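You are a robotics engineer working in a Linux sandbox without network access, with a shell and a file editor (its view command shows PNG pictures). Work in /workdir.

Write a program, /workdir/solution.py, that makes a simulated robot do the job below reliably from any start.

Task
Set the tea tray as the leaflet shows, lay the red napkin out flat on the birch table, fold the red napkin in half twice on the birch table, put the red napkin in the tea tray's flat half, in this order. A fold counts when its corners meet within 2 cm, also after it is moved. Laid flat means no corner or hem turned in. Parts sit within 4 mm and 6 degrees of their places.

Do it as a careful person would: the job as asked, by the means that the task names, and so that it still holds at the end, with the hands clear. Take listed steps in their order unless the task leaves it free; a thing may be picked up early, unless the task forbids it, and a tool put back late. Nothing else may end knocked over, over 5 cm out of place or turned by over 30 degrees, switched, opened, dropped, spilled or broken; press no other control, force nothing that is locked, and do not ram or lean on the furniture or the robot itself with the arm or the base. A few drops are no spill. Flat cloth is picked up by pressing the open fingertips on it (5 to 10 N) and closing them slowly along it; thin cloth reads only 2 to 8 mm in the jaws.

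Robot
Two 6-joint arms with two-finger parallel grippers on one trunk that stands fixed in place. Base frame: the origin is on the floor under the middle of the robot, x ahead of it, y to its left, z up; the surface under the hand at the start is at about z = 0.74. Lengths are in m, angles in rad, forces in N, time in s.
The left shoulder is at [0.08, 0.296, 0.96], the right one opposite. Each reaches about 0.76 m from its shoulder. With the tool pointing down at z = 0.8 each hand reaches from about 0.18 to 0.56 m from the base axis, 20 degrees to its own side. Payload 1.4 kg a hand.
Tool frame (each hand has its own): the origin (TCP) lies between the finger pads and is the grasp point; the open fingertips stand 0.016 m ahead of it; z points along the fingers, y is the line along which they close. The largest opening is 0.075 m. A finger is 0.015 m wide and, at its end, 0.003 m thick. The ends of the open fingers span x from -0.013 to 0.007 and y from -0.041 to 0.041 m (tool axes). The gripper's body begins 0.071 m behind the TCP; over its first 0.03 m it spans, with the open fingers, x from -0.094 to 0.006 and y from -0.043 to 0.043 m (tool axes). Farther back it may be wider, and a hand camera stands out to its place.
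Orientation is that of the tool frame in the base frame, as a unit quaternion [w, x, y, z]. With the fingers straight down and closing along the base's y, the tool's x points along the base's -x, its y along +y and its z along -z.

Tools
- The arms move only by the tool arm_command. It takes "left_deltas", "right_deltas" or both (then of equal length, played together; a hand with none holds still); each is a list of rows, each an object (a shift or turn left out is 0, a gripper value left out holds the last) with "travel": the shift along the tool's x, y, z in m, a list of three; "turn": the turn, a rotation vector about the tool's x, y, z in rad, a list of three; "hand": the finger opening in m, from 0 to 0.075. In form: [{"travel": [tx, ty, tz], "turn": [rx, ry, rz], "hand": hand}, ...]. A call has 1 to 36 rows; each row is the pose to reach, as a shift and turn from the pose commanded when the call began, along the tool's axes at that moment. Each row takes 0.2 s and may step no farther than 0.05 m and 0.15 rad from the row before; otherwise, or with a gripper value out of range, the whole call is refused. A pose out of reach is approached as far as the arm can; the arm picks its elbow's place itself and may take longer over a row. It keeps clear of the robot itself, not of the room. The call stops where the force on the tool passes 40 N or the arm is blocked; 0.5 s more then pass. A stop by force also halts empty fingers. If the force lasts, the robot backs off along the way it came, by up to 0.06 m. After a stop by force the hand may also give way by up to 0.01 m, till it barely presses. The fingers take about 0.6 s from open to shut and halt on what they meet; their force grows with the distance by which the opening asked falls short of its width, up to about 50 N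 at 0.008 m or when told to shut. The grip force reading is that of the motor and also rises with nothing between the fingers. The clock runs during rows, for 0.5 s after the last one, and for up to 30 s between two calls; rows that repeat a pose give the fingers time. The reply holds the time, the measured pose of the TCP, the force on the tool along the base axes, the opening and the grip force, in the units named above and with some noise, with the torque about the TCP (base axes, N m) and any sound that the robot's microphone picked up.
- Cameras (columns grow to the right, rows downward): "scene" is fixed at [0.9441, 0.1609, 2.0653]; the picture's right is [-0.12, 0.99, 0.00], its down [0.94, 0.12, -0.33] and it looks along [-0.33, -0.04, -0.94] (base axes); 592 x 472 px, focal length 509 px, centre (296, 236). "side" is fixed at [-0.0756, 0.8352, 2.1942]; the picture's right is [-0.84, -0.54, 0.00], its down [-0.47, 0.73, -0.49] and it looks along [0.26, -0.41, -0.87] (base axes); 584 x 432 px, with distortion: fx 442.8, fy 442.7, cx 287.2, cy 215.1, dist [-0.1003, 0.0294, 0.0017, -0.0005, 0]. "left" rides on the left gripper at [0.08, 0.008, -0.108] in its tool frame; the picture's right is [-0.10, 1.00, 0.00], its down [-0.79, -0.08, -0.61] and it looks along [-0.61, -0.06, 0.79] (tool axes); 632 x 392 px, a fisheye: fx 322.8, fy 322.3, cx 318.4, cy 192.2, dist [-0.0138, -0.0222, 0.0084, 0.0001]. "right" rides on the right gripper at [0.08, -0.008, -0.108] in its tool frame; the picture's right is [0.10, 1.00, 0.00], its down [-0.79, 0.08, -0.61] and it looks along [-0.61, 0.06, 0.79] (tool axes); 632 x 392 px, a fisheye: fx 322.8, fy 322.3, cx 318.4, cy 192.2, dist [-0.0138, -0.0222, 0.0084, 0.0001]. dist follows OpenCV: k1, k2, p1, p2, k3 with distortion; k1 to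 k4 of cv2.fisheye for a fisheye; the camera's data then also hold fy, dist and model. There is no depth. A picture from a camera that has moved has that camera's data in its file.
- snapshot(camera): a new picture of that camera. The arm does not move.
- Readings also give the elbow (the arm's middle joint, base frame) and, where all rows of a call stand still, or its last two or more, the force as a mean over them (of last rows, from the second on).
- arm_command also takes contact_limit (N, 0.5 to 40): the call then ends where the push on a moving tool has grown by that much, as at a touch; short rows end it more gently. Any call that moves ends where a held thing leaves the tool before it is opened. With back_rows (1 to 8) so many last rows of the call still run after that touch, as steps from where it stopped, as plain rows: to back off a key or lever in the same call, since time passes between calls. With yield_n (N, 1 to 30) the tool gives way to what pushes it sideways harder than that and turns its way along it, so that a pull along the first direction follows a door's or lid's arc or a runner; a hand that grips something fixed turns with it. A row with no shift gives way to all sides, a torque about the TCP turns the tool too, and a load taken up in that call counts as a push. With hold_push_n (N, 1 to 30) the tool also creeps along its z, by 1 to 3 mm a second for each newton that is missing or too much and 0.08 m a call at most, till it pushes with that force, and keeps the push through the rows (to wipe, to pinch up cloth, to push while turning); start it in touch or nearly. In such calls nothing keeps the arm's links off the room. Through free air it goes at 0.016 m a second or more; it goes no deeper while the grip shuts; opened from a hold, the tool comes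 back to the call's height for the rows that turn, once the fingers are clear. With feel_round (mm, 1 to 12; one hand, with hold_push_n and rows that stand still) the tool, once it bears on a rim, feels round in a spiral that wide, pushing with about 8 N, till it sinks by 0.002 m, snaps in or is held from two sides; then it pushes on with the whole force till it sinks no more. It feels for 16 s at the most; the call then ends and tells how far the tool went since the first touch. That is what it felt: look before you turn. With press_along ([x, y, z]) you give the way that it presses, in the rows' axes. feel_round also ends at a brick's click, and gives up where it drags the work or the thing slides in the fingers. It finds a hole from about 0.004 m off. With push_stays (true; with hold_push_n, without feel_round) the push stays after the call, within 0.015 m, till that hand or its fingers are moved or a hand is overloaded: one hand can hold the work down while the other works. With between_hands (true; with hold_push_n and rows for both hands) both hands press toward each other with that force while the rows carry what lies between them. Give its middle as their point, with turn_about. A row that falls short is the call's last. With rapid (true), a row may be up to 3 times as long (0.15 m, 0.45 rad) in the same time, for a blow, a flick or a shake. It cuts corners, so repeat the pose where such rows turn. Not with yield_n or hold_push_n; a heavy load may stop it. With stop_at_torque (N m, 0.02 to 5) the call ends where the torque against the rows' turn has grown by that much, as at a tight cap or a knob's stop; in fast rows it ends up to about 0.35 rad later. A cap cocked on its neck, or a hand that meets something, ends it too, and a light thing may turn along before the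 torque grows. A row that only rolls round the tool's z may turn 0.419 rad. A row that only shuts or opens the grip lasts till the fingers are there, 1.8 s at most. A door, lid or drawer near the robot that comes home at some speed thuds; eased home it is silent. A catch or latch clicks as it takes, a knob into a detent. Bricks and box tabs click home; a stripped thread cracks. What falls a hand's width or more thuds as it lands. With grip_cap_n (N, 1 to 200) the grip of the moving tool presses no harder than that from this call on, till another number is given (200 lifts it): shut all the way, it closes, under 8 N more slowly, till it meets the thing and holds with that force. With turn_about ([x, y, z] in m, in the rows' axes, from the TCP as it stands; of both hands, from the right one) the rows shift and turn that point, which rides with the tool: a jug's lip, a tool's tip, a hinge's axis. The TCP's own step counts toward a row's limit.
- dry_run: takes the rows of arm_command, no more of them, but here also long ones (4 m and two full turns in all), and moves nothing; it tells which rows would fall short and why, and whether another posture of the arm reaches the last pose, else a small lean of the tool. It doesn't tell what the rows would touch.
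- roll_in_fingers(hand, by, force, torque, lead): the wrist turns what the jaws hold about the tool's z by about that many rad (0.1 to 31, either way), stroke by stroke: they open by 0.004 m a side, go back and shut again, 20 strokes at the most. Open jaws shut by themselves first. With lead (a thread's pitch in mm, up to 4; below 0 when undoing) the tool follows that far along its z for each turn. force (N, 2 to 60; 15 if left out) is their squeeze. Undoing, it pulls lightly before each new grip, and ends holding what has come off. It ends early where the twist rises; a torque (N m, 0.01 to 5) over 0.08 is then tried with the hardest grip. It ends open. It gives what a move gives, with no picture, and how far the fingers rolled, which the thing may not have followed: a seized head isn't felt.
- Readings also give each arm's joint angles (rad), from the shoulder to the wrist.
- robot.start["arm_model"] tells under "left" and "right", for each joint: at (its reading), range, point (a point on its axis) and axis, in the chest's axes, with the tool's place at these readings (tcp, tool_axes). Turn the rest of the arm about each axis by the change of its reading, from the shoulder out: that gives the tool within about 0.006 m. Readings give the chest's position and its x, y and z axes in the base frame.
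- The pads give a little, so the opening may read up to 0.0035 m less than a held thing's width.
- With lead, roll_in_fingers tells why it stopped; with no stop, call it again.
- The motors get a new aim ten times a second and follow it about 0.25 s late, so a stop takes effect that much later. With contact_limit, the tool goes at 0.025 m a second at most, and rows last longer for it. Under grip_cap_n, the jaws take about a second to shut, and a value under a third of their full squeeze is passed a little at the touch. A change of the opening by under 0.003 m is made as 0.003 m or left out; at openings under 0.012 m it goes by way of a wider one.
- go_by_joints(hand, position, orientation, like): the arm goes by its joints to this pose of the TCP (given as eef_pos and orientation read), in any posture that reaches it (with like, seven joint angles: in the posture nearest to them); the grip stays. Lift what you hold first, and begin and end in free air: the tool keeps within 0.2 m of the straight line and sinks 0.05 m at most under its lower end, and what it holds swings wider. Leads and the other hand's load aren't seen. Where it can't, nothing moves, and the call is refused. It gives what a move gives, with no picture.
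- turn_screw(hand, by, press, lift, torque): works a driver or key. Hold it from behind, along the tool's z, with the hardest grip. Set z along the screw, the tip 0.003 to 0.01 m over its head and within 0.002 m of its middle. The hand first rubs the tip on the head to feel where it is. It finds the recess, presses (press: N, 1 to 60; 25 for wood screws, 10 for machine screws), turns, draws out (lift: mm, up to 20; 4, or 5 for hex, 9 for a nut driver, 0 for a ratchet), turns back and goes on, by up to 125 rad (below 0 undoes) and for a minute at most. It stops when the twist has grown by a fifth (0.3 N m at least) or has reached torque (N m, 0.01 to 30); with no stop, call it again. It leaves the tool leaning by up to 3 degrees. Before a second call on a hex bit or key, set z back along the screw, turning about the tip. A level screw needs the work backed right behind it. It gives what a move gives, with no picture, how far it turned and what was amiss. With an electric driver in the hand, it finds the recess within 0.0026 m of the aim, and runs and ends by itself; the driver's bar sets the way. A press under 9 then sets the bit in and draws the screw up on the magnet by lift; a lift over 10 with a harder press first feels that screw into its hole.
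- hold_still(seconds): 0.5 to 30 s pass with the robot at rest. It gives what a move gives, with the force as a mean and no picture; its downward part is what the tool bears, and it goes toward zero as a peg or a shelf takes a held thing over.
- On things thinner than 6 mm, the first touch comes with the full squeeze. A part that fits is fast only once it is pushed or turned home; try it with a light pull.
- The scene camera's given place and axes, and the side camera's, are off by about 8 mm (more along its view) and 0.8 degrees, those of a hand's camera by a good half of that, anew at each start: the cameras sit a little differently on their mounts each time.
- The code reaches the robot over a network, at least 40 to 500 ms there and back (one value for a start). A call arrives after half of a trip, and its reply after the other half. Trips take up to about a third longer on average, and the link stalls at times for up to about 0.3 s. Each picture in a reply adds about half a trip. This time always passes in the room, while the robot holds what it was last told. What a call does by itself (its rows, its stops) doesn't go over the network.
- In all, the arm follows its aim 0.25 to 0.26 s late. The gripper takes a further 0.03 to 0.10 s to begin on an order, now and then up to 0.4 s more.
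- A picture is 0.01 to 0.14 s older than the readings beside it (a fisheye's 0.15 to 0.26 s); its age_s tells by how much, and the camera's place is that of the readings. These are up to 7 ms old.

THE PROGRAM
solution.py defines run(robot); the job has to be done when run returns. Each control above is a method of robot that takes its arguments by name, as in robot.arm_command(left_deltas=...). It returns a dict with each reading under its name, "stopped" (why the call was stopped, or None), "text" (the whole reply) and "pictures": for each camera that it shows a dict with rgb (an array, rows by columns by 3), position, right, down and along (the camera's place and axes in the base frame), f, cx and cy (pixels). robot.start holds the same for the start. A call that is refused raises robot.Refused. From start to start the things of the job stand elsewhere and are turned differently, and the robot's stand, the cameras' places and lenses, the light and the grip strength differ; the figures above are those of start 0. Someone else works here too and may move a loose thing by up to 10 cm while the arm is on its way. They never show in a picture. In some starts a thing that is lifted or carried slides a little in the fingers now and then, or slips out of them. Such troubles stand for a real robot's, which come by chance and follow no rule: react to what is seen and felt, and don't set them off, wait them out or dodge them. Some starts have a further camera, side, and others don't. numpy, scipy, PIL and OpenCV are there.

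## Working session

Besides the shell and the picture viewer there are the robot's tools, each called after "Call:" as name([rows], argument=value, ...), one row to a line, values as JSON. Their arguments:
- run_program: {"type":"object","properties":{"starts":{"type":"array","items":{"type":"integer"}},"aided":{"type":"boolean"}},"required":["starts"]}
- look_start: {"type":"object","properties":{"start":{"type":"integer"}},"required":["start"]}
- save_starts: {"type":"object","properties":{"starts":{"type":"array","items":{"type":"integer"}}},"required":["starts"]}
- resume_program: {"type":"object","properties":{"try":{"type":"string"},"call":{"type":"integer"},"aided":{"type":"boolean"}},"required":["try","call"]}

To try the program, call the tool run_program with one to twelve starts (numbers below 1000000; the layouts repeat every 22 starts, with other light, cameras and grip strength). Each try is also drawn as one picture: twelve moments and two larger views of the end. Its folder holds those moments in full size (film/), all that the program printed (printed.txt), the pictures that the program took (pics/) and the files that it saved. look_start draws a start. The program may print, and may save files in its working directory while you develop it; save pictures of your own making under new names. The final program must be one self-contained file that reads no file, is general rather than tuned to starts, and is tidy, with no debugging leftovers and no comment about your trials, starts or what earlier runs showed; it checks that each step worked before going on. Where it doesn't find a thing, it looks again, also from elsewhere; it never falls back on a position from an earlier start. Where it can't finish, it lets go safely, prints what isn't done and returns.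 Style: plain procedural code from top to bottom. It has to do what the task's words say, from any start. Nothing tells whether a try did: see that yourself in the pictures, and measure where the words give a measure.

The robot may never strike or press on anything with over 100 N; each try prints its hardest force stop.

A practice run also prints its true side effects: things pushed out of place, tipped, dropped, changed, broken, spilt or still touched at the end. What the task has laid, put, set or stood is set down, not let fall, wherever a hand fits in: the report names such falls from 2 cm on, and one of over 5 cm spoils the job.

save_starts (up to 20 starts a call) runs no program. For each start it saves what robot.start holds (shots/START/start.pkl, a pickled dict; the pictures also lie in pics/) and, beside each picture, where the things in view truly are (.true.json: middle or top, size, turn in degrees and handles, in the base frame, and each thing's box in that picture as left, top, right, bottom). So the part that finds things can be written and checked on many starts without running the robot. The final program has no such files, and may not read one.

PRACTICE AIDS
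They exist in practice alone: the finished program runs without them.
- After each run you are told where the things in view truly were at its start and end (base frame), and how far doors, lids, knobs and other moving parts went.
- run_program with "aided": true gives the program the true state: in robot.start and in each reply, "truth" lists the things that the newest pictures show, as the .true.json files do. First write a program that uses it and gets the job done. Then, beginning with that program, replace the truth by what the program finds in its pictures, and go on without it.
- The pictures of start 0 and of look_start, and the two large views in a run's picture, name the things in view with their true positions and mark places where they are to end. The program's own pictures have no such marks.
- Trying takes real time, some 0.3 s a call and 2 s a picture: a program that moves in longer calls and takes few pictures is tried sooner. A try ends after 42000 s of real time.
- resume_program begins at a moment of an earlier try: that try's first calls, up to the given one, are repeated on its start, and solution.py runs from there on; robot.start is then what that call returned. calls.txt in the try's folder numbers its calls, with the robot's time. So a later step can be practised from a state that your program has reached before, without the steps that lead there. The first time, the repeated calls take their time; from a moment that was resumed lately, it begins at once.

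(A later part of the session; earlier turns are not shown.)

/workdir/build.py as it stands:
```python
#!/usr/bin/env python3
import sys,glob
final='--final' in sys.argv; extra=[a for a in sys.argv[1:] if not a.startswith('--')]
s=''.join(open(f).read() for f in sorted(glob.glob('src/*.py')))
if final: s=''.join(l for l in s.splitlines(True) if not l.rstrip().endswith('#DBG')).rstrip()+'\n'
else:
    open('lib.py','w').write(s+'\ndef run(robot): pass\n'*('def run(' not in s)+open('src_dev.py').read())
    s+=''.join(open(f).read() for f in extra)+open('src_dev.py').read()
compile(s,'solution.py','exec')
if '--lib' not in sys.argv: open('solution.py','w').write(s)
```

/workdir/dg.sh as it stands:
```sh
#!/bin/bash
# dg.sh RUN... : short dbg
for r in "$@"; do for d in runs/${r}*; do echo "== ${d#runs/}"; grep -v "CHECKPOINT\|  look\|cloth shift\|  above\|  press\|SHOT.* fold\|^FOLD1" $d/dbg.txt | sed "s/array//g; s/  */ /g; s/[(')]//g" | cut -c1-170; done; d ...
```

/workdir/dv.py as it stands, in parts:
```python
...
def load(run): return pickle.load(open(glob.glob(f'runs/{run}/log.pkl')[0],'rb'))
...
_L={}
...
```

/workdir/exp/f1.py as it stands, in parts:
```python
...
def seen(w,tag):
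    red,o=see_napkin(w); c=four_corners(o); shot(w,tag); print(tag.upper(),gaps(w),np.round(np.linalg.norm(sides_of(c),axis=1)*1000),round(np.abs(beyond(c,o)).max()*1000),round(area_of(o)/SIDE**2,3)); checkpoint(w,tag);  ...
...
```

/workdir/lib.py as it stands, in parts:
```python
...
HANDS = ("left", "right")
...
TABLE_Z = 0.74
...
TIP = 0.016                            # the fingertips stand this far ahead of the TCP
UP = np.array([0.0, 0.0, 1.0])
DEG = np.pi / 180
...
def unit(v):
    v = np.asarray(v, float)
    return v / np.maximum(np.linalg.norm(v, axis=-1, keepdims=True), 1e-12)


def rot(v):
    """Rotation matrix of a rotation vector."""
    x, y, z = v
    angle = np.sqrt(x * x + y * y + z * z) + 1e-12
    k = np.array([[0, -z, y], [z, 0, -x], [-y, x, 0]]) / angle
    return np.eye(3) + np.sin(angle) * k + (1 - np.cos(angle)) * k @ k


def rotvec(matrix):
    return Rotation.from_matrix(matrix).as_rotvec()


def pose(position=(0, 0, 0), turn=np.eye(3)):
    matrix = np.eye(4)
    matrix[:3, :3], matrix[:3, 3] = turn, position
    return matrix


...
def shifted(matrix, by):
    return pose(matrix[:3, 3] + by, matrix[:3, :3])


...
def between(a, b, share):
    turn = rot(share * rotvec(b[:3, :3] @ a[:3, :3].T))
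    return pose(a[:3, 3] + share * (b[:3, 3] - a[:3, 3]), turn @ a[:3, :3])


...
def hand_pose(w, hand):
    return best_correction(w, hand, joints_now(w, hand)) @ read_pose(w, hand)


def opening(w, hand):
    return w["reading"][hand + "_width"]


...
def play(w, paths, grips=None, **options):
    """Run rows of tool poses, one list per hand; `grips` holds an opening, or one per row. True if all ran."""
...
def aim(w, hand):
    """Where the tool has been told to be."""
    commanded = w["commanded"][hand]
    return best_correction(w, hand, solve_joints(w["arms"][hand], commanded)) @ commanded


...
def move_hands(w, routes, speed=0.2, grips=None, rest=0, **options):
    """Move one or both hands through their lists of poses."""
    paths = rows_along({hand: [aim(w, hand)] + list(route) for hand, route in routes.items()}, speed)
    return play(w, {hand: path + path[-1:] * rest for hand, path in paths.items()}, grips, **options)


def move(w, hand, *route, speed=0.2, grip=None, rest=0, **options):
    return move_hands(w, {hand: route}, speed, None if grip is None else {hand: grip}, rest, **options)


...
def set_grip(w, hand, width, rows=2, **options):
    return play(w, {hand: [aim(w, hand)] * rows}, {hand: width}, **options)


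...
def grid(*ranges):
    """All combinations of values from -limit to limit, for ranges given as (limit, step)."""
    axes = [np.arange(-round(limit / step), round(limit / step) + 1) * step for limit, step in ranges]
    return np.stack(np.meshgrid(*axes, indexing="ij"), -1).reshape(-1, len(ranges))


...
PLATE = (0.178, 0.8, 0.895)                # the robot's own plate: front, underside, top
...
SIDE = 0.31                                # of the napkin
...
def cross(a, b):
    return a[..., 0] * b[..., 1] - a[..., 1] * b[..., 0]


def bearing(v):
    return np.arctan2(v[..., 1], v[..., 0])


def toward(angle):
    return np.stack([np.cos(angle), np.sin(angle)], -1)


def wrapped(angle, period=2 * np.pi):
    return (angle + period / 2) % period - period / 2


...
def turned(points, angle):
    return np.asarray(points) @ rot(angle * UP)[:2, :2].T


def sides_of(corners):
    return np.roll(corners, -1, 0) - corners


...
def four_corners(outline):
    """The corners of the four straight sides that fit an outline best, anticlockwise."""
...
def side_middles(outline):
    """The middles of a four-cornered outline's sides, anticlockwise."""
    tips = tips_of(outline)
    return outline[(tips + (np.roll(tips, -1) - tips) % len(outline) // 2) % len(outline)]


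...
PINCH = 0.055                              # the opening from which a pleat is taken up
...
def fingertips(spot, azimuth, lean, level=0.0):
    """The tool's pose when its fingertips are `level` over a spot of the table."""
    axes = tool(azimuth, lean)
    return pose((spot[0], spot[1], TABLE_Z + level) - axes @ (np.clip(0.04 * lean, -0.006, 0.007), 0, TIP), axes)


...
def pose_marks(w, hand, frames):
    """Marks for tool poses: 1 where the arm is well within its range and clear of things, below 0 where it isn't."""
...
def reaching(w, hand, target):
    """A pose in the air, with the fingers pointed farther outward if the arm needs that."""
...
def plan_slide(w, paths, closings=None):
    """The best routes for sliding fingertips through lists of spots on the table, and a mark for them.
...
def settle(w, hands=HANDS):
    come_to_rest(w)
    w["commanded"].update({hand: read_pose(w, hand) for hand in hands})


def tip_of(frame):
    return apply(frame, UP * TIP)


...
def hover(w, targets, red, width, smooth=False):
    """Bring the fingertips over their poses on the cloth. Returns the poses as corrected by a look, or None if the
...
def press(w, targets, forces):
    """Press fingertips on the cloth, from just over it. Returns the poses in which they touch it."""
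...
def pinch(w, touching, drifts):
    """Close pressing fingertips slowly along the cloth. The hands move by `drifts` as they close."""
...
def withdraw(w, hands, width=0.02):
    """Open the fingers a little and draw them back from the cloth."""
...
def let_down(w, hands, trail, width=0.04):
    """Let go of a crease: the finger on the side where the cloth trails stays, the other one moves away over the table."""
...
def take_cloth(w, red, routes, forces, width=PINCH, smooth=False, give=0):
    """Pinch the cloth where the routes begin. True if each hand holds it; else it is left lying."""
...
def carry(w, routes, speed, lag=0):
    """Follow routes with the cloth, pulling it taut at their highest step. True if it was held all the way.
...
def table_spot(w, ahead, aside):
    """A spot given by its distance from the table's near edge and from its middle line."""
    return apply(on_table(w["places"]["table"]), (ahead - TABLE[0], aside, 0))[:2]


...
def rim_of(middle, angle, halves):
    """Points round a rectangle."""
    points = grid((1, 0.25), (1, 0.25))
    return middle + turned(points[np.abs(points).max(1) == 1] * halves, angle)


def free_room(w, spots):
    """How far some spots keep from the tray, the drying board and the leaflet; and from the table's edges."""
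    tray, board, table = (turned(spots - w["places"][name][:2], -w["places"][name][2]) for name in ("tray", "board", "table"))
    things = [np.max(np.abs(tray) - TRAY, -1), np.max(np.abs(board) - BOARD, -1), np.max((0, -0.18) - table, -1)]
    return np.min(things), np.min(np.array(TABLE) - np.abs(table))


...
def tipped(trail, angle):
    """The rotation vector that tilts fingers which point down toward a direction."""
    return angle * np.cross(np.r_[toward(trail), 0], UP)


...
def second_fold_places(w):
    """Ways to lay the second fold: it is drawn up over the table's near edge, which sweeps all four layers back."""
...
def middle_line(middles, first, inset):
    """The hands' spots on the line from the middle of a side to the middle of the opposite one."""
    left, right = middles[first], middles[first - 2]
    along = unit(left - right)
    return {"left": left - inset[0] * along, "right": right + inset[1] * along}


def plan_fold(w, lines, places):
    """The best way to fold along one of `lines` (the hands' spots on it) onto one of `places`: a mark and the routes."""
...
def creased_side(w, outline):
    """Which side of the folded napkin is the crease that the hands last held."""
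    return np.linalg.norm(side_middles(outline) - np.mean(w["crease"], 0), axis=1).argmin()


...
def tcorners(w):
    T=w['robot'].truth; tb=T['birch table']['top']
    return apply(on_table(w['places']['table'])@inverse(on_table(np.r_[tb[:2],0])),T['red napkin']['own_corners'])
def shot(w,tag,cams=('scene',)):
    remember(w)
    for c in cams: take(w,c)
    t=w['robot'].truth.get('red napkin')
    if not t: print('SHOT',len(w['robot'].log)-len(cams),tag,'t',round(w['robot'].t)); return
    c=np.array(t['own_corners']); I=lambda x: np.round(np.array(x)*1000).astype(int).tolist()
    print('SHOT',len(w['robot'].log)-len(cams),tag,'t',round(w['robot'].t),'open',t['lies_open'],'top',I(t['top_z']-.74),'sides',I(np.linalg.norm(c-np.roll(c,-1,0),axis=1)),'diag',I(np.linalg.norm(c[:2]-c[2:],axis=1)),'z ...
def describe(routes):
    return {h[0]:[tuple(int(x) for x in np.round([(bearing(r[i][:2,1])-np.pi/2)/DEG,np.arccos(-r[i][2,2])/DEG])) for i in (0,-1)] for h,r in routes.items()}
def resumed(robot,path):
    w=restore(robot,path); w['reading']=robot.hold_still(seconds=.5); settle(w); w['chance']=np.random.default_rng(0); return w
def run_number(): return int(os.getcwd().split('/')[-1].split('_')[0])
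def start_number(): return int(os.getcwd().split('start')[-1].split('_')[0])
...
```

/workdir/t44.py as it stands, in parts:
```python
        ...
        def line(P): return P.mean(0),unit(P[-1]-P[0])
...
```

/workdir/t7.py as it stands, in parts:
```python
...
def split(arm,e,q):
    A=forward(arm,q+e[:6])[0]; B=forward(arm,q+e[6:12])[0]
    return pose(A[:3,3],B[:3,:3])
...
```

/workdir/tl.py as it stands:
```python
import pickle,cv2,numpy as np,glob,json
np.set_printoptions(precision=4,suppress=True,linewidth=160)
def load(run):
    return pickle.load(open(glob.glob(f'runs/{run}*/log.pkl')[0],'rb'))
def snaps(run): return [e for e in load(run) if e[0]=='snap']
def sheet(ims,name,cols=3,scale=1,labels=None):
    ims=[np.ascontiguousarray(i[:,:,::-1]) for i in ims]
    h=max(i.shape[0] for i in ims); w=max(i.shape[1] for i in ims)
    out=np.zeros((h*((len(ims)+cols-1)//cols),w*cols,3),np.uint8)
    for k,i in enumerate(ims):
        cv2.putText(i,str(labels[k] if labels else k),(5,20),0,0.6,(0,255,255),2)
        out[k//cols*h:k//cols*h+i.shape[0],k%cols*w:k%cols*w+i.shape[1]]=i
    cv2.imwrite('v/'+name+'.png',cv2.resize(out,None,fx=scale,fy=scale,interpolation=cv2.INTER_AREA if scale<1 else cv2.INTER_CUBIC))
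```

```bash
cd /workdir; cat > exp/o1.py <<'E'
STATE={207:'054_start207',208:'054_start208',198:'054_start198',218:'054_start218',201:'054_start201'}
def finish(w,routes,lag=0):
    done=carry(w,routes,.1,lag)
    w["crease"]=[tip_of(hand_pose(w,hand))[:2] for hand in HANDS]
    shot(w,'laid',HANDS)
    let_down(w,HANDS,(tip_of(routes["left"][-2])-tip_of(routes["left"][-1]))[:2])
    red,o=seen(w,'fold2'); c=four_corners(o); k=np.linalg.norm(c-tcorners(w)[:,:2].mean(0),axis=1).argmin()
    print('  at',np.round(turned(tcorners(w)[:,:2]-c[k],-bearing(sides_of(c)[k]))*1000).astype(int).tolist())
def setup(w,o,inset):
    mid=side_middles(o); k=creased_side(w,o); line=middle_line(mid,k,(.012,inset))
    mark,routes=plan_fold(w,[line],second_fold_places(w)); print('  fold',round(mark,2),routes and describe(routes))
    out=np.r_[unit(line['left']-line['right']),0]
    def at(): print('  at',np.round(turned(tcorners(w)[:,:2]-mid[k-2],-bearing(out))*1000).astype(int).tolist())
    return routes,out,mid[k-2],at
def steps(w,at,levels=(.012,.03,.06)):
    A={h:aim(w,h) for h in HANDS}
    for z in levels:
        move_hands(w,{h:[shifted(A[h],z*UP)] for h in HANDS},.04,rest=2); shot(w,'up',['right']); at()
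def diag(w,red,o,inset,force):
    routes,out,H,at=setup(w,o,inset)
    T=hover(w,{h:r[0] for h,r in routes.items()},red,PINCH,True); at()
    R=press(w,T,{'left':9,'right':force}); shot(w,'press',['right'])
    P={h:aim(w,h) for h in HANDS}
    for s in (.8,.6,.4,.2,0,0):
        play(w,{h:[P[h]] for h in HANDS},{h:s*PINCH for h in HANDS},grip_cap_n=200)
        if s in(.6,.4,.2): shot(w,'close',['right']); at()
    move_hands(w,{h:[shifted(R[h],.003*UP)] for h in HANDS},.05); shot(w,'took',['right']); at()
    steps(w,at)
def hump(w,red,o,inset,force,far,by):
    routes,out,H,at=setup(w,o,inset)
    spot=H+far*out[:2]; mark,r=plan_slide(w,{'right':[spot]},[bearing(out)]); print('  hump',round(mark,2),describe(r))
    T=hover(w,{'right':r['right'][0]},red,PINCH,True); at()
    R=press(w,T,{'right':6}); P=aim(w,'right'); wide=opening(w,'right')
    for s in (1/3,2/3,1): play(w,{'right':[shifted(P,s*by/2*out)]*2},{'right':wide-s*by})
    shot(w,'hump',['right']); at()
    move(w,'right',shifted(R['right'],by/2*out+.004*UP),shifted(R['right'],by/2*out+.04*UP),speed=.04); settle(w)
    shot(w,'hump',['right']); at()
    T=hover(w,{h:r[0] for h,r in routes.items()},red,PINCH,True); at()
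    R=press(w,T,{'left':9,'right':force}); shot(w,'press',['right'])
    pinch(w,R,{h:0*UP for h in HANDS}); shot(w,'took',['right']); at()
    steps(w,at,(.03,)); routes={h:[aim(w,h)]+r[1:] for h,r in routes.items()}
    finish(w,routes)
def run(robot):
    w=resumed(robot,'/workdir/runs/%s/w_fold1.pkl'%STATE[start_number()])
    red,o=seen(w,'fold1')
    f,*a={83:(diag,.007,10),84:(hump,.005,10,.05,.018),85:(hump,.005,10,.05,.018)}[run_number()]; print(f.__name__,a)
    f(w,red,o,*a)
E
./build.py exp/f1.py exp/o1.py
```

```text
(no output)
```

Call:
resume_program(try="054_start208", call=170, aided=true)

```text
start 208: the program ran to its end; ended at 364 s after 39 calls; force stops 0; side effects: desk napkin is still touched; picture: runs/083_start208/film.png
truly, at the start (base frame, m): wooden tea tray middle [0.51, 0.38, 0.751], turned -90.0 degrees; tea cup middle [0.261, 0.623, 0.781], turned 161.0 degrees; mint tea tin middle [0.265, 0.33, 0.776], turned 120.0 degrees; sugar pot middle [0.368, 0.233, 0.767], turned -83.0 degrees; tea infuser middle [0.371, 0.626, 0.772], turned -72.0 degrees; cup lid middle [0.267, 0.42, 0.761], turned 122.0 degrees; sugar pot lid middle [0.294, 0.174, 0.757], turned -114.0 degrees; red napkin middle [0.37, -0.21, 0.757], its own corners [[0.397, -0.118, 0.757], [0.402, -0.218, 0.741], [0.412, -0.364, 0.741], [0.248, -0.178, 0.741]], 37% lying open; birch table top [0.63, 0.22, 0.74], turned -90.0 degrees; tea tray's flat half top [0.51, 0.304, 0.745], turned -90.0 degrees; drying board middle [0.315, 0.39, 0.744], turned -90.0 degrees
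truly, at the end (base frame, m): wooden tea tray middle [0.51, 0.38, 0.751], turned -90.0 degrees; tea cup middle [0.261, 0.623, 0.781], turned 161.0 degrees; mint tea tin middle [0.265, 0.33, 0.776], turned 120.0 degrees; sugar pot middle [0.368, 0.233, 0.767], turned -83.0 degrees; tea infuser middle [0.371, 0.626, 0.772], turned -72.0 degrees; cup lid middle [0.267, 0.42, 0.761], turned 122.0 degrees; sugar pot lid middle [0.294, 0.174, 0.757], turned -114.0 degrees; red napkin middle [0.459, -0.133, 0.76], its own corners [[0.597, -0.125, 0.742], [0.406, -0.254, 0.743], [0.397, -0.257, 0.741], [0.598, -0.125, 0.741]], 39% lying open; birch table top [0.63, 0.22, 0.74], turned -90.0 degrees; tea tray's flat half top [0.51, 0.304, 0.745], turned -90.0 degrees; moisture meter middle [0.25, -0.567, 0.91], turned 90.0 degrees; tea tray leaflet middle [0.759, 0.208, 0.873], turned -88.0 degrees; seedling tray middle [0.52, -0.61, 0.934], turned 90.0 degrees
```

Call:
resume_program(try="054_start208", call=170, aided=true)

```text
start 208: the program ran to its end; ended at 412 s after 70 calls; force stops 0; side effects: none; picture: runs/084_start208/film.png
truly, at the start (base frame, m): wooden tea tray middle [0.51, 0.38, 0.751], turned -90.0 degrees; tea cup middle [0.261, 0.623, 0.781], turned 161.0 degrees; mint tea tin middle [0.265, 0.33, 0.776], turned 120.0 degrees; sugar pot middle [0.368, 0.233, 0.767], turned -83.0 degrees; tea infuser middle [0.371, 0.626, 0.772], turned -72.0 degrees; cup lid middle [0.267, 0.42, 0.761], turned 122.0 degrees; sugar pot lid middle [0.294, 0.174, 0.757], turned -114.0 degrees; red napkin middle [0.37, -0.21, 0.757], its own corners [[0.397, -0.118, 0.757], [0.402, -0.218, 0.741], [0.412, -0.364, 0.741], [0.248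, -0.178, 0.741]], 37% lying open; birch table top [0.63, 0.22, 0.74], turned -90.0 degrees; tea tray's flat half top [0.51, 0.304, 0.745], turned -90.0 degrees; drying board middle [0.315, 0.39, 0.744], turned -90.0 degrees
truly, at the end (base frame, m): wooden tea tray middle [0.51, 0.38, 0.751], turned -90.0 degrees; tea cup middle [0.261, 0.623, 0.781], turned 161.0 degrees; mint tea tin middle [0.265, 0.33, 0.776], turned 120.0 degrees; sugar pot middle [0.368, 0.233, 0.767], turned -83.0 degrees; tea infuser middle [0.371, 0.626, 0.772], turned -72.0 degrees; cup lid middle [0.267, 0.42, 0.761], turned 122.0 degrees; sugar pot lid middle [0.294, 0.174, 0.757], turned -114.0 degrees; red napkin middle [0.303, 0.026, 0.749], its own corners [[0.244, -0.069, 0.741], [0.248, -0.061, 0.743], [0.202, -0.009, 0.732], [0.205, 0.006, 0.733]], 29% lying open; birch table top [0.63, 0.22, 0.74], turned -90.0 degrees; tea tray's flat half top [0.51, 0.304, 0.745], turned -90.0 degrees; moisture meter middle [0.25, -0.567, 0.91], turned 90.0 degrees; copper watering jug middle [0.038, -0.631, 0.962], turned -70.0 degrees; drying board middle [0.315, 0.39, 0.744], turned -90.0 degrees; seedling tray middle [0.52, -0.61, 0.934], turned 90.0 degrees; soaking bowl middle [-0.17, -0.58, 0.928], turned 90.0 degrees
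```

Call:
resume_program(try="054_start198", call=145, aided=true)

```text
start 198: the program ran to its end; ended at 427 s after 67 calls; force stops 0; side effects: none; picture: runs/085_start198/film.png
truly, at the start (base frame, m): wooden tea tray middle [0.516, 0.351, 0.751], turned -86.0 degrees; tea cup middle [0.338, 0.543, 0.784], turned 59.0 degrees; mint tea tin middle [0.294, 0.283, 0.778], turned -112.0 degrees; sugar pot middle [0.341, 0.213, 0.77], turned 107.0 degrees; tea infuser middle [0.315, 0.46, 0.775], turned -90.0 degrees; cup lid middle [0.315, 0.37, 0.763], turned -90.0 degrees; sugar pot lid middle [0.285, 0.121, 0.757], turned -139.0 degrees; red napkin middle [0.42, -0.223, 0.756], its own corners [[0.445, -0.117, 0.765], [0.452, -0.228, 0.741], [0.47, -0.364, 0.75], [0.321, -0.165, 0.741]], 35% lying open; birch table top [0.63, 0.17, 0.74], turned -90.0 degrees; tea tray's flat half top [0.522, 0.274, 0.745], turned -86.0 degrees; drying board middle [0.315, 0.34, 0.744], turned -90.0 degrees
truly, at the end (base frame, m): wooden tea tray middle [0.516, 0.351, 0.751], turned -86.0 degrees; tea cup middle [0.338, 0.543, 0.784], turned 59.0 degrees; mint tea tin middle [0.294, 0.283, 0.778], turned -112.0 degrees; sugar pot middle [0.341, 0.213, 0.77], turned 107.0 degrees; tea infuser middle [0.315, 0.46, 0.775], turned -90.0 degrees; cup lid middle [0.315, 0.37, 0.763], turned -90.0 degrees; sugar pot lid middle [0.285, 0.121, 0.757], turned -139.0 degrees; red napkin middle [0.299, -0.01, 0.753], its own corners [[0.213, -0.019, 0.738], [0.233, -0.082, 0.741], [0.204, -0.043, 0.729], [0.208, -0.043, 0.73]], 23% lying open; birch table top [0.63, 0.17, 0.74], turned -90.0 degrees; tea tray's flat half top [0.522, 0.274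, 0.745], turned -86.0 degrees; moisture meter middle [0.25, -0.617, 0.91], turned 90.0 degrees; copper watering jug middle [0.038, -0.681, 0.962], turned -70.0 degrees; drying board middle [0.315, 0.34, 0.744], turned -90.0 degrees; seedling tray middle [0.52, -0.66, 0.934], turned 90.0 degrees; soaking bowl middle [-0.17, -0.63, 0.928], turned 90.0 degrees
```

```bash
cd /workdir; ./dg.sh 083 084 085 | grep -v "^SHOT.*\(close\|press\)" | cut -c1-150
cat > t61.py <<'E'
# t61.py RUNS tags cols scale : enlarged middle of hand pictures at SHOTs
from dv import *
import sys,dv
ims=[];L=[]
for d in sum([sorted(glob.glob(f'runs/{r}*')) for r in sys.argv[1].split(',')],[]):
    run=d[5:]; log=load(run)
    for l in open(d+'/dbg.txt'):
        if l.startswith('SHOT') and l.split()[2] in sys.argv[2].split(','):
            c=int(l.split()[1]); tag=l.split()[2]
            while c<len(log) and log[c][0]=='snapshot':
                n=log[c][1]['camera']; im=log[c][2]['pictures'][n]['rgb']; c+=1
                if n in HANDS:
                    im=im[50:230,198:438].astype(float); im=np.uint8(255*np.clip(im/np.percentile(im,99),0,1)**.8)
                    ims.append(cv2.resize(im,None,fx=2,fy=2,interpolation=cv2.INTER_CUBIC)); L.append(f'{run[:3]} {tag} {n[0]}')
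    dv._L.clear()
sheet(ims,'a',int(sys.argv[3]),float(sys.argv[4]),L)
E
python3 t61.py 083 press,close,took,up 4 1
```

```text
== 083_start208
diag [0.007, 10]
 fold 0.74 {l: [-58, 40, -90, 41], r: [-238, 20, 90, 41]}
 at [[3, -160], [3, 149], [4, 156], [-1, -154]]
 at [[-2, -151], [-5, 134], [-4, 141], [-3, -147]]
 at [[-5, -144], [-6, 128], [-6, 135], [-5, -140]]
 at [[-4, -141], [-5, 124], [-5, 132], [-4, -140]]
SHOT 33 took t 358 open 0.45 top 23 sides [265, 10, 275, 1] diag [275, 265] z [2, 3, 1, 1] w [27, 19]
 at [[0, -141], [-4, 124], [-3, 134], [-1, -140]]
SHOT 35 up t 360 open 0.45 top 31 sides [265, 10, 275, 1] diag [275, 265] z [2, 3, 1, 1] w [27, 19]
 at [[-1, -140], [-4, 124], [-3, 134], [-1, -140]]
SHOT 37 up t 362 open 0.44 top 50 sides [260, 10, 270, 1] diag [270, 260] z [2, 3, 1, 1] w [27, 19]
 at [[2, -137], [-2, 123], [-1, 133], [2, -137]]
SHOT 39 up t 364 open 0.39 top 80 sides [230, 10, 240, 1] diag [240, 231] z [2, 3, 1, 1] w [27, 19]
 at [[7, -124], [-1, 106], [1, 115], [7, -125]]
== 084_start208
hump [0.005, 10, 0.05, 0.018]
 fold 0.74 {l: [-58, 40, -90, 41], r: [-238, 20, 90, 41]}
 hump 0.62 {r: [32, 0, 32, 0]}
 at [[3, -160], [3, 149], [4, 156], [-1, -154]]
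SHOT 22 hump t 338 open 0.5 top 13 sides [303, 13, 311, 5] diag [316, 298] z [1, 2, 1, 1] w [749, 353]
 at [[1, -159], [1, 144], [3, 157], [-1, -154]]
SHOT 26 hump t 342 open 0.52 top 9 sides [306, 12, 314, 4] diag [317, 302] z [1, 2, 1, 1] w [749, 353]
 at [[2, -160], [0, 147], [3, 158], [-1, -156]]
 at [[2, -160], [0, 147], [3, 158], [-1, -156]]
 !! 49 376.1 [stopped in row 1 right hand: the held thing left the tool; the commanded pose is now the measured one]
 pinch {l: 0.0023, [ 3.4, -3.6, -0.5], r: 0.0019, [ 1.4, 1.1, -1.6]}
SHOT 53 took t 380 open 0.45 top 24 sides [262, 9, 269, 1] diag [270, 260] z [1, 3, 1, 1] w [23, 19]
 at [[-5, -138], [-7, 124], [-7, 132], [-5, -136]]
SHOT 55 up t 382 open 0.44 top 50 sides [260, 8, 267, 1] diag [268, 259] z [1, 2, 1, 1] w [23, 19]
 at [[0, -134], [-3, 126], [-3, 134], [0, -132]]
SHOT 57 hang t 388 open 0.11 top 194 sides [28, 72, 48, 85] diag [74, 96] z [33, 44, -2, -3] w [23, 19]
SHOT 60 laid t 393 open 0.28 top 34 sides [10, 69, 15, 85] diag [73, 80] z [1, 3, -7, -7] w [23, 19]
 !! 64 397.0 [left hand out of reach, approached as far as the arm can: row 5 row 5: joint 4 at its end 1 is at the shoulder; short by 0.011 m and 0.0
FOLD2 10:9 20:73 21:70 30:84 31:80 32:15 [218. 147. 156. 189.] 45 0.289
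 at [[64, -1], [68, 7], [22, 59], [25, 74]]
== 085_start198
hump [0.005, 10, 0.05, 0.018]
 fold 0.78 {l: [-53, 30, -90, 41], r: [-233, 30, 90, 41]}
 hump 0.61 {r: [37, 10, 37, 10]}
 at [[11, -163], [5, 141], [5, 154], [3, -157]]
SHOT 22 hump t 351 open 0.49 top 19 sides [302, 15, 308, 11] diag [314, 295] z [2, 8, 1, 1] w [751, 359]
 at [[11, -163], [1, 138], [1, 151], [2, -157]]
SHOT 26 hump t 356 open 0.51 top 15 sides [302, 13, 307, 10] diag [313, 296] z [2, 8, 1, 1] w [751, 359]
 at [[10, -163], [2, 139], [0, 150], [2, -157]]
 at [[10, -163], [2, 139], [0, 150], [2, -157]]
 pinch {l: 0.0022, [ 3.3, -4.1, -1. ], r: 0.0015, [ 3.9, 5.3, -1.5]}
SHOT 51 took t 396 open 0.45 top 27 sides [300, 10, 292, 19] diag [307, 286] z [2, 8, 1, 1] w [22, 15]
 at [[16, -158], [15, 143], [13, 150], [5, -143]]
 !! 52 399.3 [stopped in row 5 right hand: the held thing left the tool; the commanded pose is now the measured one]
SHOT 53 up t 399 open 0.45 top 51 sides [293, 9, 284, 18] diag [298, 279] z [2, 8, 1, 1] w [22, 0]
 at [[21, -152], [17, 141], [15, 146], [9, -138]]
SHOT 55 hang t 406 open 0.12 top 195 sides [27, 39, 9, 24] diag [32, 36] z [0, 11, -12, -9] w [22, 0]
SHOT 58 laid t 411 open 0.22 top 37 sides [65, 50, 4, 27] diag [26, 47] z [-1, 1, -11, -10] w [22, 0]
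FOLD2 10:66 20:27 21:50 30:25 31:47 32:4 [109. 176. 188. 129.] 19 0.206
 at [[6, 30], [53, -16], [9, 5], [12, 7]]
```

View /workdir/v/a.png

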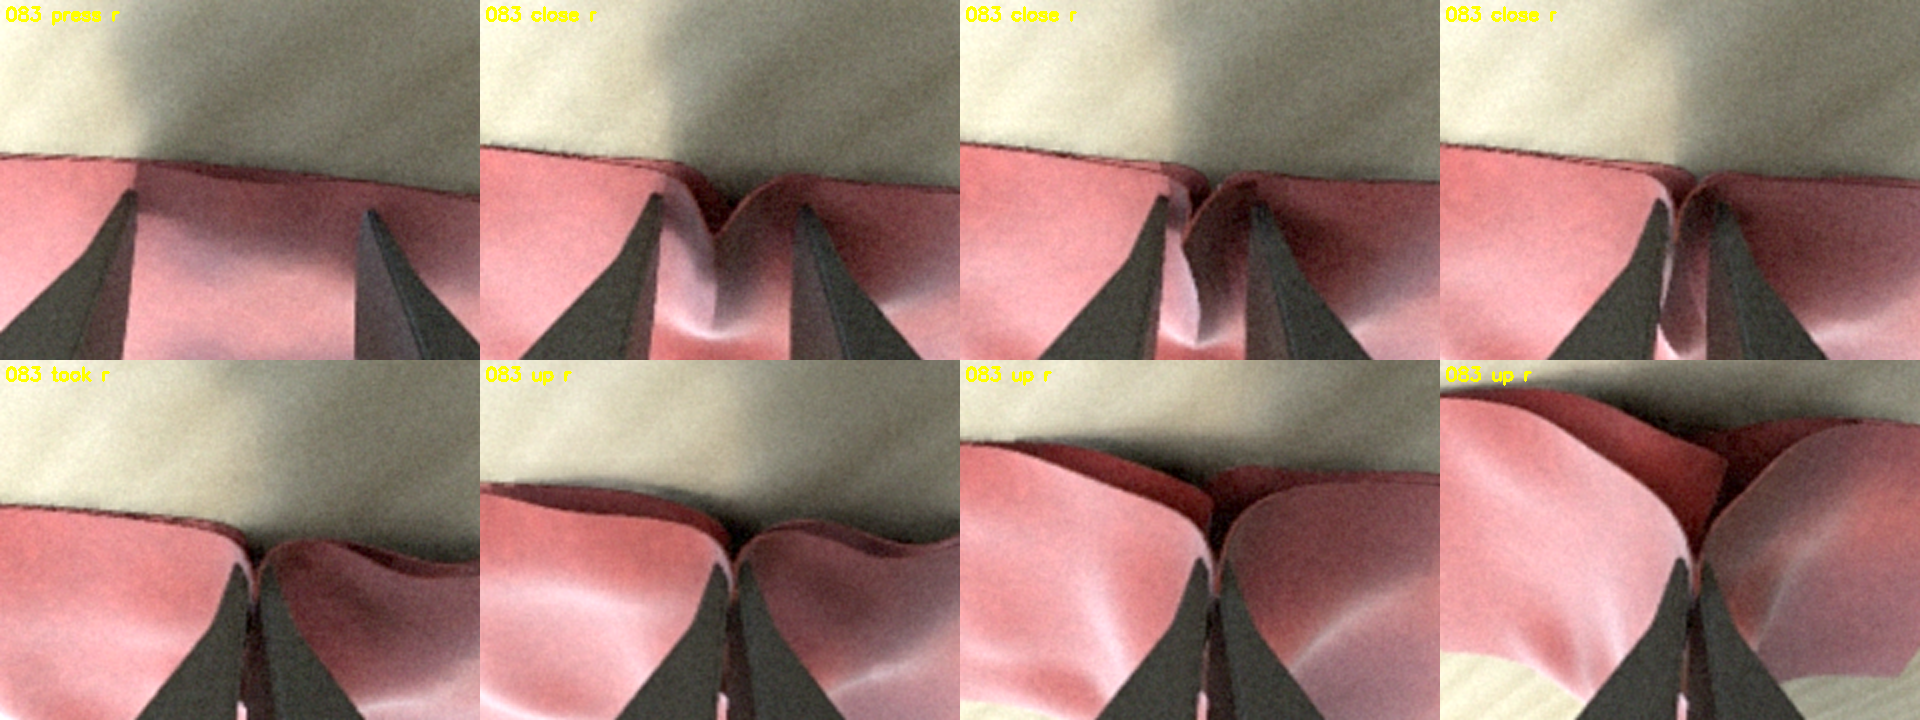

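```bash
cd /workdir; python3 t61.py 084,085 hump,press,took,up 5 0.8; cp v/a.png v/b.png; python3 t55.py 084,085,037 hang,laid,fold2 5 0.8
```

```text
(no output)
```

View /workdir/v/b.png

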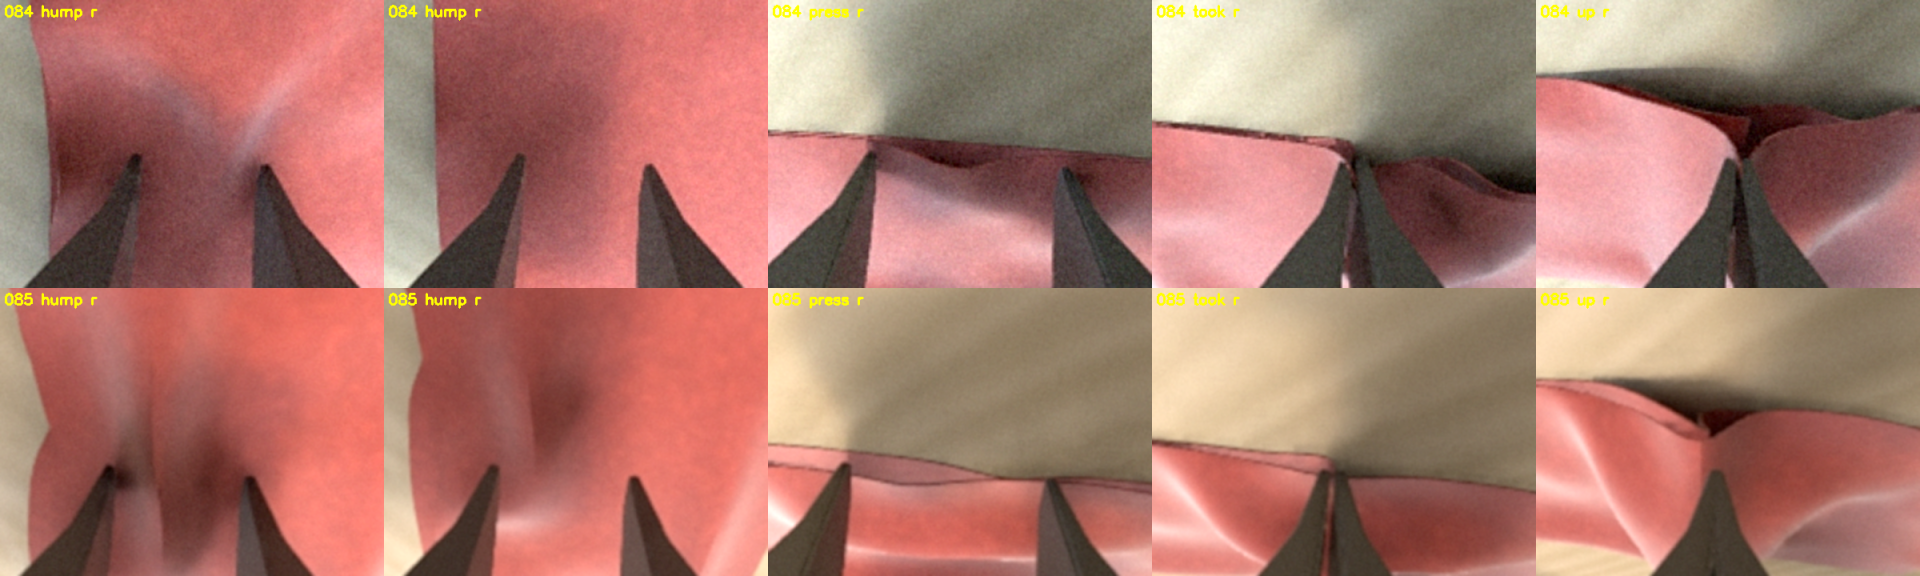

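View /workdir/v/a.png

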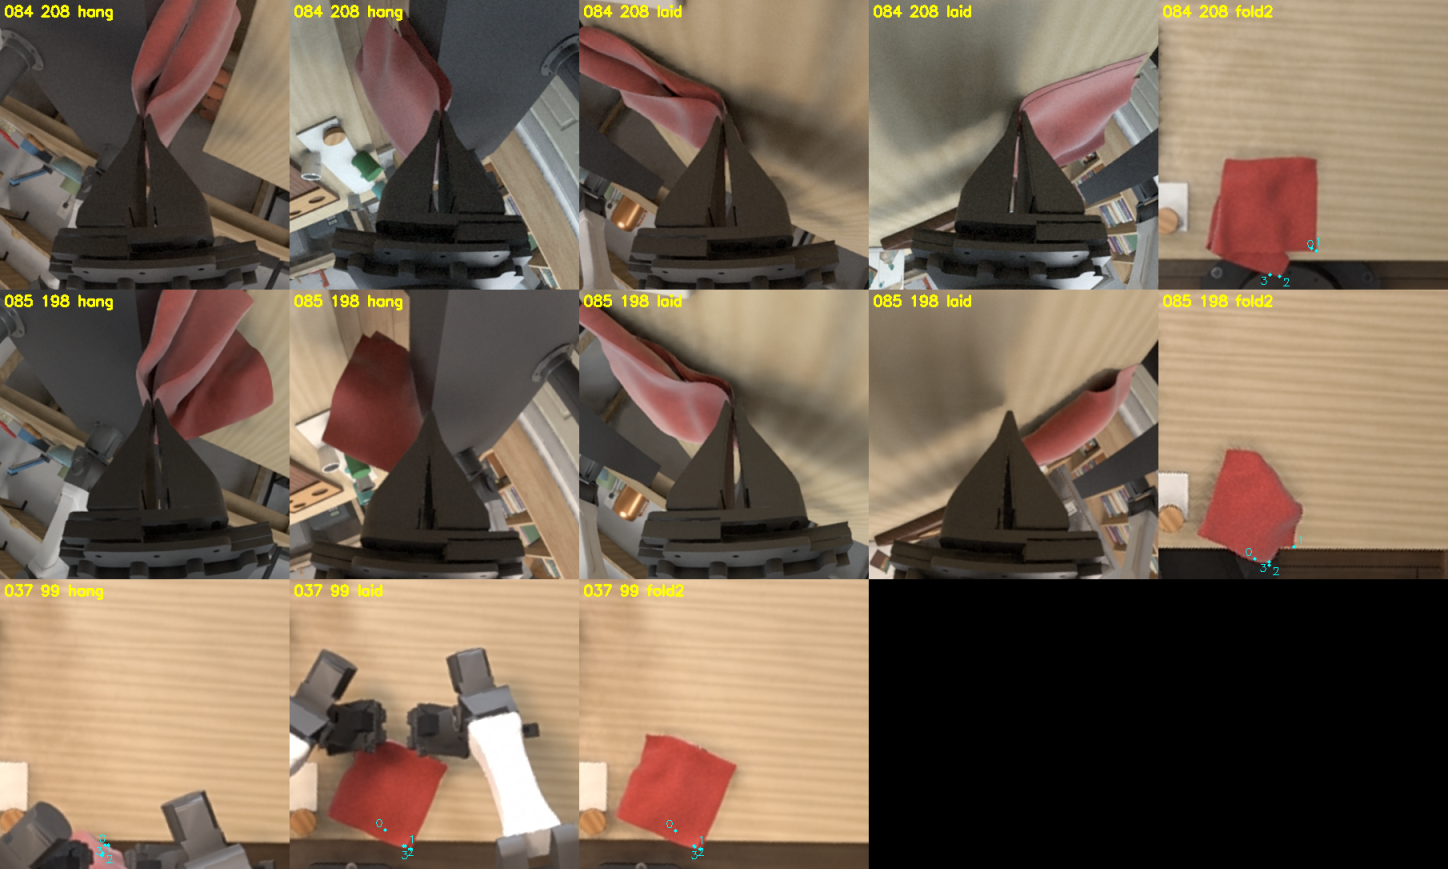

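```bash
cd /workdir
cat > exp/o2.py <<'E'
STATE={207:'054_start207',208:'054_start208',198:'054_start198',218:'054_start218',201:'054_start201'}
def report(w):
    red,o=seen(w,'fold2'); c=four_corners(o); k=np.linalg.norm(c-tcorners(w)[:,:2].mean(0),axis=1).argmin()
    print('  at',np.round(turned(tcorners(w)[:,:2]-c[k],-bearing(sides_of(c)[k]))*1000).astype(int).tolist())
    return red,o
def about(frame,tip,turn): return pose(tip-turn@frame[:3,2]*TIP,turn@frame[:3,:3])
def corner_route(w,start,e,pitch,dip=.04,low=.012):
    """start: left pose at C; e: unit from C to H"""
    C=tip_of(start); n=np.cross(UP,e); L=.14; hang=.2; best=(-9,None)
    lift=[about(start,C+L*(1-np.cos(a))*e+L*np.sin(a)*UP,rot(a/(45*DEG)*pitch*n)) for a in np.array([15,30,45])*DEG]
    lift.append(shifted(lift[-1],(hang+.03-L*np.sin(45*DEG))*UP+.02*e))
    for d,aside,tip_over,keep in grid((15*DEG,7.5*DEG),(.06,.03),(15*DEG,15*DEG),(.5,.5))+(30*DEG,-.19,15*DEG,.5):
        end=table_spot(w,.205*np.cos(d)+.012,aside); across=d-45*DEG
        things,edges=free_room(w,rim_of(end-.09*toward(d),across,(SIDE/4,SIDE/4)))
        if things<.015: continue
        def yaw(to): return rot(wrapped(to-np.pi/2-bearing(e))*UP)
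        def at(back,up,turn): return about(start,np.r_[end-back*toward(d),TABLE_Z+up],turn)
        air=yaw(d)@rot(pitch*n); last=rot(tipped(d,-tip_over))@yaw(across+keep*45*DEG)@rot(keep*pitch*n)
        far=.205+(.012+.03)/np.cos(d); mix=lambda s: rot(s*rotvec(last@air.T))@air
        over=at(far,hang+.03,air)
        route=[between(lift[-1],over,.5),over,at(far,hang-dip,air),at(.15,.1,mix(.4)),at(.07,.04,mix(.8)),at(.02,low+.004,last),at(0,low,last)]
        mark=pose_marks(w,'left',np.array(lift+route)).min()
        back=at(far,0,air)[0,3]-.11*np.sin(d)-PLATE[0]
        worth=min(mark,.5)+.4*tip_over-.2*keep+8*min(back,0)-5*max(0,.04-things)
        if mark>0 and worth>best[0]: best=(worth,lift+route,(round(d/DEG),round(aside,2),round(tip_over/DEG),keep,round(mark,2),round(back,3)),d)
    print('  route',best[2]); return best[1],best[3]
def conly(w,red,o,inset,force,both,pitch):
    mid=side_middles(o); k=creased_side(w,o); line=middle_line(mid,k,(.012,inset))
    mark,routes=plan_fold(w,[line],second_fold_places(w)); print('  fold',round(mark,2),routes and describe(routes))
    e=np.r_[unit(line['right']-line['left']),0]
    route,d=corner_route(w,routes['left'][0],e,pitch*DEG)
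    take_cloth(w,red,routes,{'left':9,'right':force},smooth=True); shot(w,'took',['right'])
    if both: move_hands(w,{h:[shifted(aim(w,h),both*UP)] for h in HANDS},.05)
    set_grip(w,'right',.02); move(w,'right',shifted(aim(w,'right'),.03*UP+.03*e),shifted(aim(w,'right'),.07*UP+.1*e),speed=.08); settle(w,['right'])
    shot(w,'free',['right'])
    move(w,'left',*route[1 if both>.03 else 0:3],speed=.08,rest=2); shot(w,'mid',['right','scene'])
    move(w,'right',shifted(aim(w,'right'),.04*UP+.05*e),speed=.1)
    move(w,'left',route[3],speed=.08,rest=2); shot(w,'hang',['right','left'])
    move(w,'right',reaching(w,'right',fingertips((.36,-.42),0,0,.2)),speed=.2)
    move(w,'left',*route[4:6],speed=.1,rest=3); shot(w,'over',['left'])
    move(w,'left',*route[6:],speed=.08,rest=2); shot(w,'laid',['left'])
    w['crease']=[tip_of(hand_pose(w,'left'))[:2]]*2
    withdraw(w,['left'],.03); report(w)
def run(robot):
    w=resumed(robot,'/workdir/runs/%s/w_fold1.pkl'%STATE[start_number()])
    red,o=seen(w,'fold1')
    f,*a=(conly,.009,12,.025,35); print(f.__name__,a)
    f(w,red,o,*a)
E
./build.py exp/f1.py exp/o2.py; cat t60.py; grep -n "^def grid" -A6 src/*.py; grep -n "PLATE" src/*.py | head; grep -n "def plate_clearance" -A8 src/*.py; grep -n "^def park" -A22 src/c_room.py
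```

```text
from dv import *
import dv,time
for run,c in [('054_start198',145),('054_start201',146),('054_start207',155),('054_start208',170),('054_start218',186),('049_start176',449),('049_start179',458),('049_start182',499),('049_start185',679)]:
    w=state(run,c); v=view_at(w,dv._L[run][0],c); red=red_map(w,v); o=napkin_outline(w,red); t=time.time()
    for ins in (.09,.07):
        line=middle_line(side_middles(o),creased_side(w,o),(.012,ins))
        m,r=plan_fold(w,[line],second_fold_places(w)); print(run,np.round(w['places']['table'][:2],2),ins,round(m,2),r and describe(r),round(time.time()-t,1))
    dv._L.clear()
src/b_vision.py:249:def grid(*ranges):
src/b_vision.py-250-    """All combinations of values from -limit to limit, for ranges given as (limit, step)."""
src/b_vision.py-251-    axes = [np.arange(-round(limit / step), round(limit / step) + 1) * step for limit, step in ranges]
src/b_vision.py-252-    return np.stack(np.meshgrid(*axes, indexing="ij"), -1).reshape(-1, len(ranges))
src/b_vision.py-253-
src/b_vision.py-254-
src/b_vision.py-255-def top_view(view, image, xs, ys, height=0.0):
src/d_parts.py:313:PLATE = (0.178, 0.8, 0.895)                # the robot's own plate: front, underside, top
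src/d_parts.py:348:    return np.max([x - PLATE[0], PLATE[1] - z, z - PLATE[2]], 0).min(-1) - 0.005
src/h_fold.py:37:        behind = min(0.045 + SIDE / 4 * np.sin(across), table_spot(w, 0, aside - 0.24)[0] - PLATE[0] - 0.022)
src/d_parts.py:346:def plate_clearance(points):
src/d_parts.py-347-    x, _, z = np.moveaxis(points, -1, 0)
src/d_parts.py-348-    return np.max([x - PLATE[0], PLATE[1] - z, z - PLATE[2]], 0).min(-1) - 0.005
src/d_parts.py-349-
src/d_parts.py-350-
src/d_parts.py-351-def facing(frame, azimuth):
src/d_parts.py-352-    """A round part's pose, turned about its own axis so that its x axis points toward `azimuth`."""
src/d_parts.py-353-    side = unit(np.cross(frame[:3, 2], (np.cos(azimuth), np.sin(azimuth), 0)))
src/d_parts.py-354-    return pose(frame[:3, 3], np.c_[np.cross(side, frame[:3, 2]), side, frame[:3, 2]])
197:def park(w, hands=HANDS):
198-    """Take hands up and out to their own sides."""
199-    rests = {hand: pose((0.22, side * 0.46, 1.0), tool(side * 45 * DEG, 0)) for hand, side in zip(HANDS, (1, -1))}
200-    return go_high(w, {hand: rests[hand] for hand in hands}, OPEN, 0.92)
201-
202-
203-def calibration_poses(w):
204-    board, tray, table = (w["places"][name] for name in ("board", "tray", "table"))
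205-    near, right = table[0] - TABLE[0], table[1] - TABLE[1]
206-    looks = {"left": [(board[0] - 0.065, board[1] + 0.17, 0.96, 15, -10), (board[0] - 0.065, board[1], 0.97, 0, -10),
207-                      (board[0] - 0.065, board[1] - 0.19, 0.96, -15, -10), (near + 0.15, board[1] - 0.25, 0.92, -60, 15),
208-                      (tray[0] - 0.08, tray[1] - 0.06, 0.9, 30, 10), (tray[0] - 0.02, tray[1] + 0.12, 0.88, 15, 30),
209-                      (tray[0] - 0.08, tray[1] + 0.22, 0.92, -35, 10)],
210-             "right": [(near + 0.1, board[1] - 0.35, 0.95, 60, 0), (near + 0.2, board[1] - 0.36, 0.89, 70, 25),
211-                       (near + 0.1, board[1] - 0.42, 0.92, 15, -10), (near + 0.04, right + 0.16, 0.95, -40, -15),
212-                       (near + 0.2, right + 0.25, 0.9, 80, 15), (near + 0.03, right + 0.25, 0.98, 30, -10)]}
213-    return {hand: [reachable_look(w, hand, look[:3], look[3] * DEG, look[4] * DEG) for look in looks[hand]]
214-            for hand in HANDS}
215-
216-
217-def calibrate(w):
218-    """Find the furniture, and learn from it how the cameras and the arms differ from their readings."""
219-    park(w)
```

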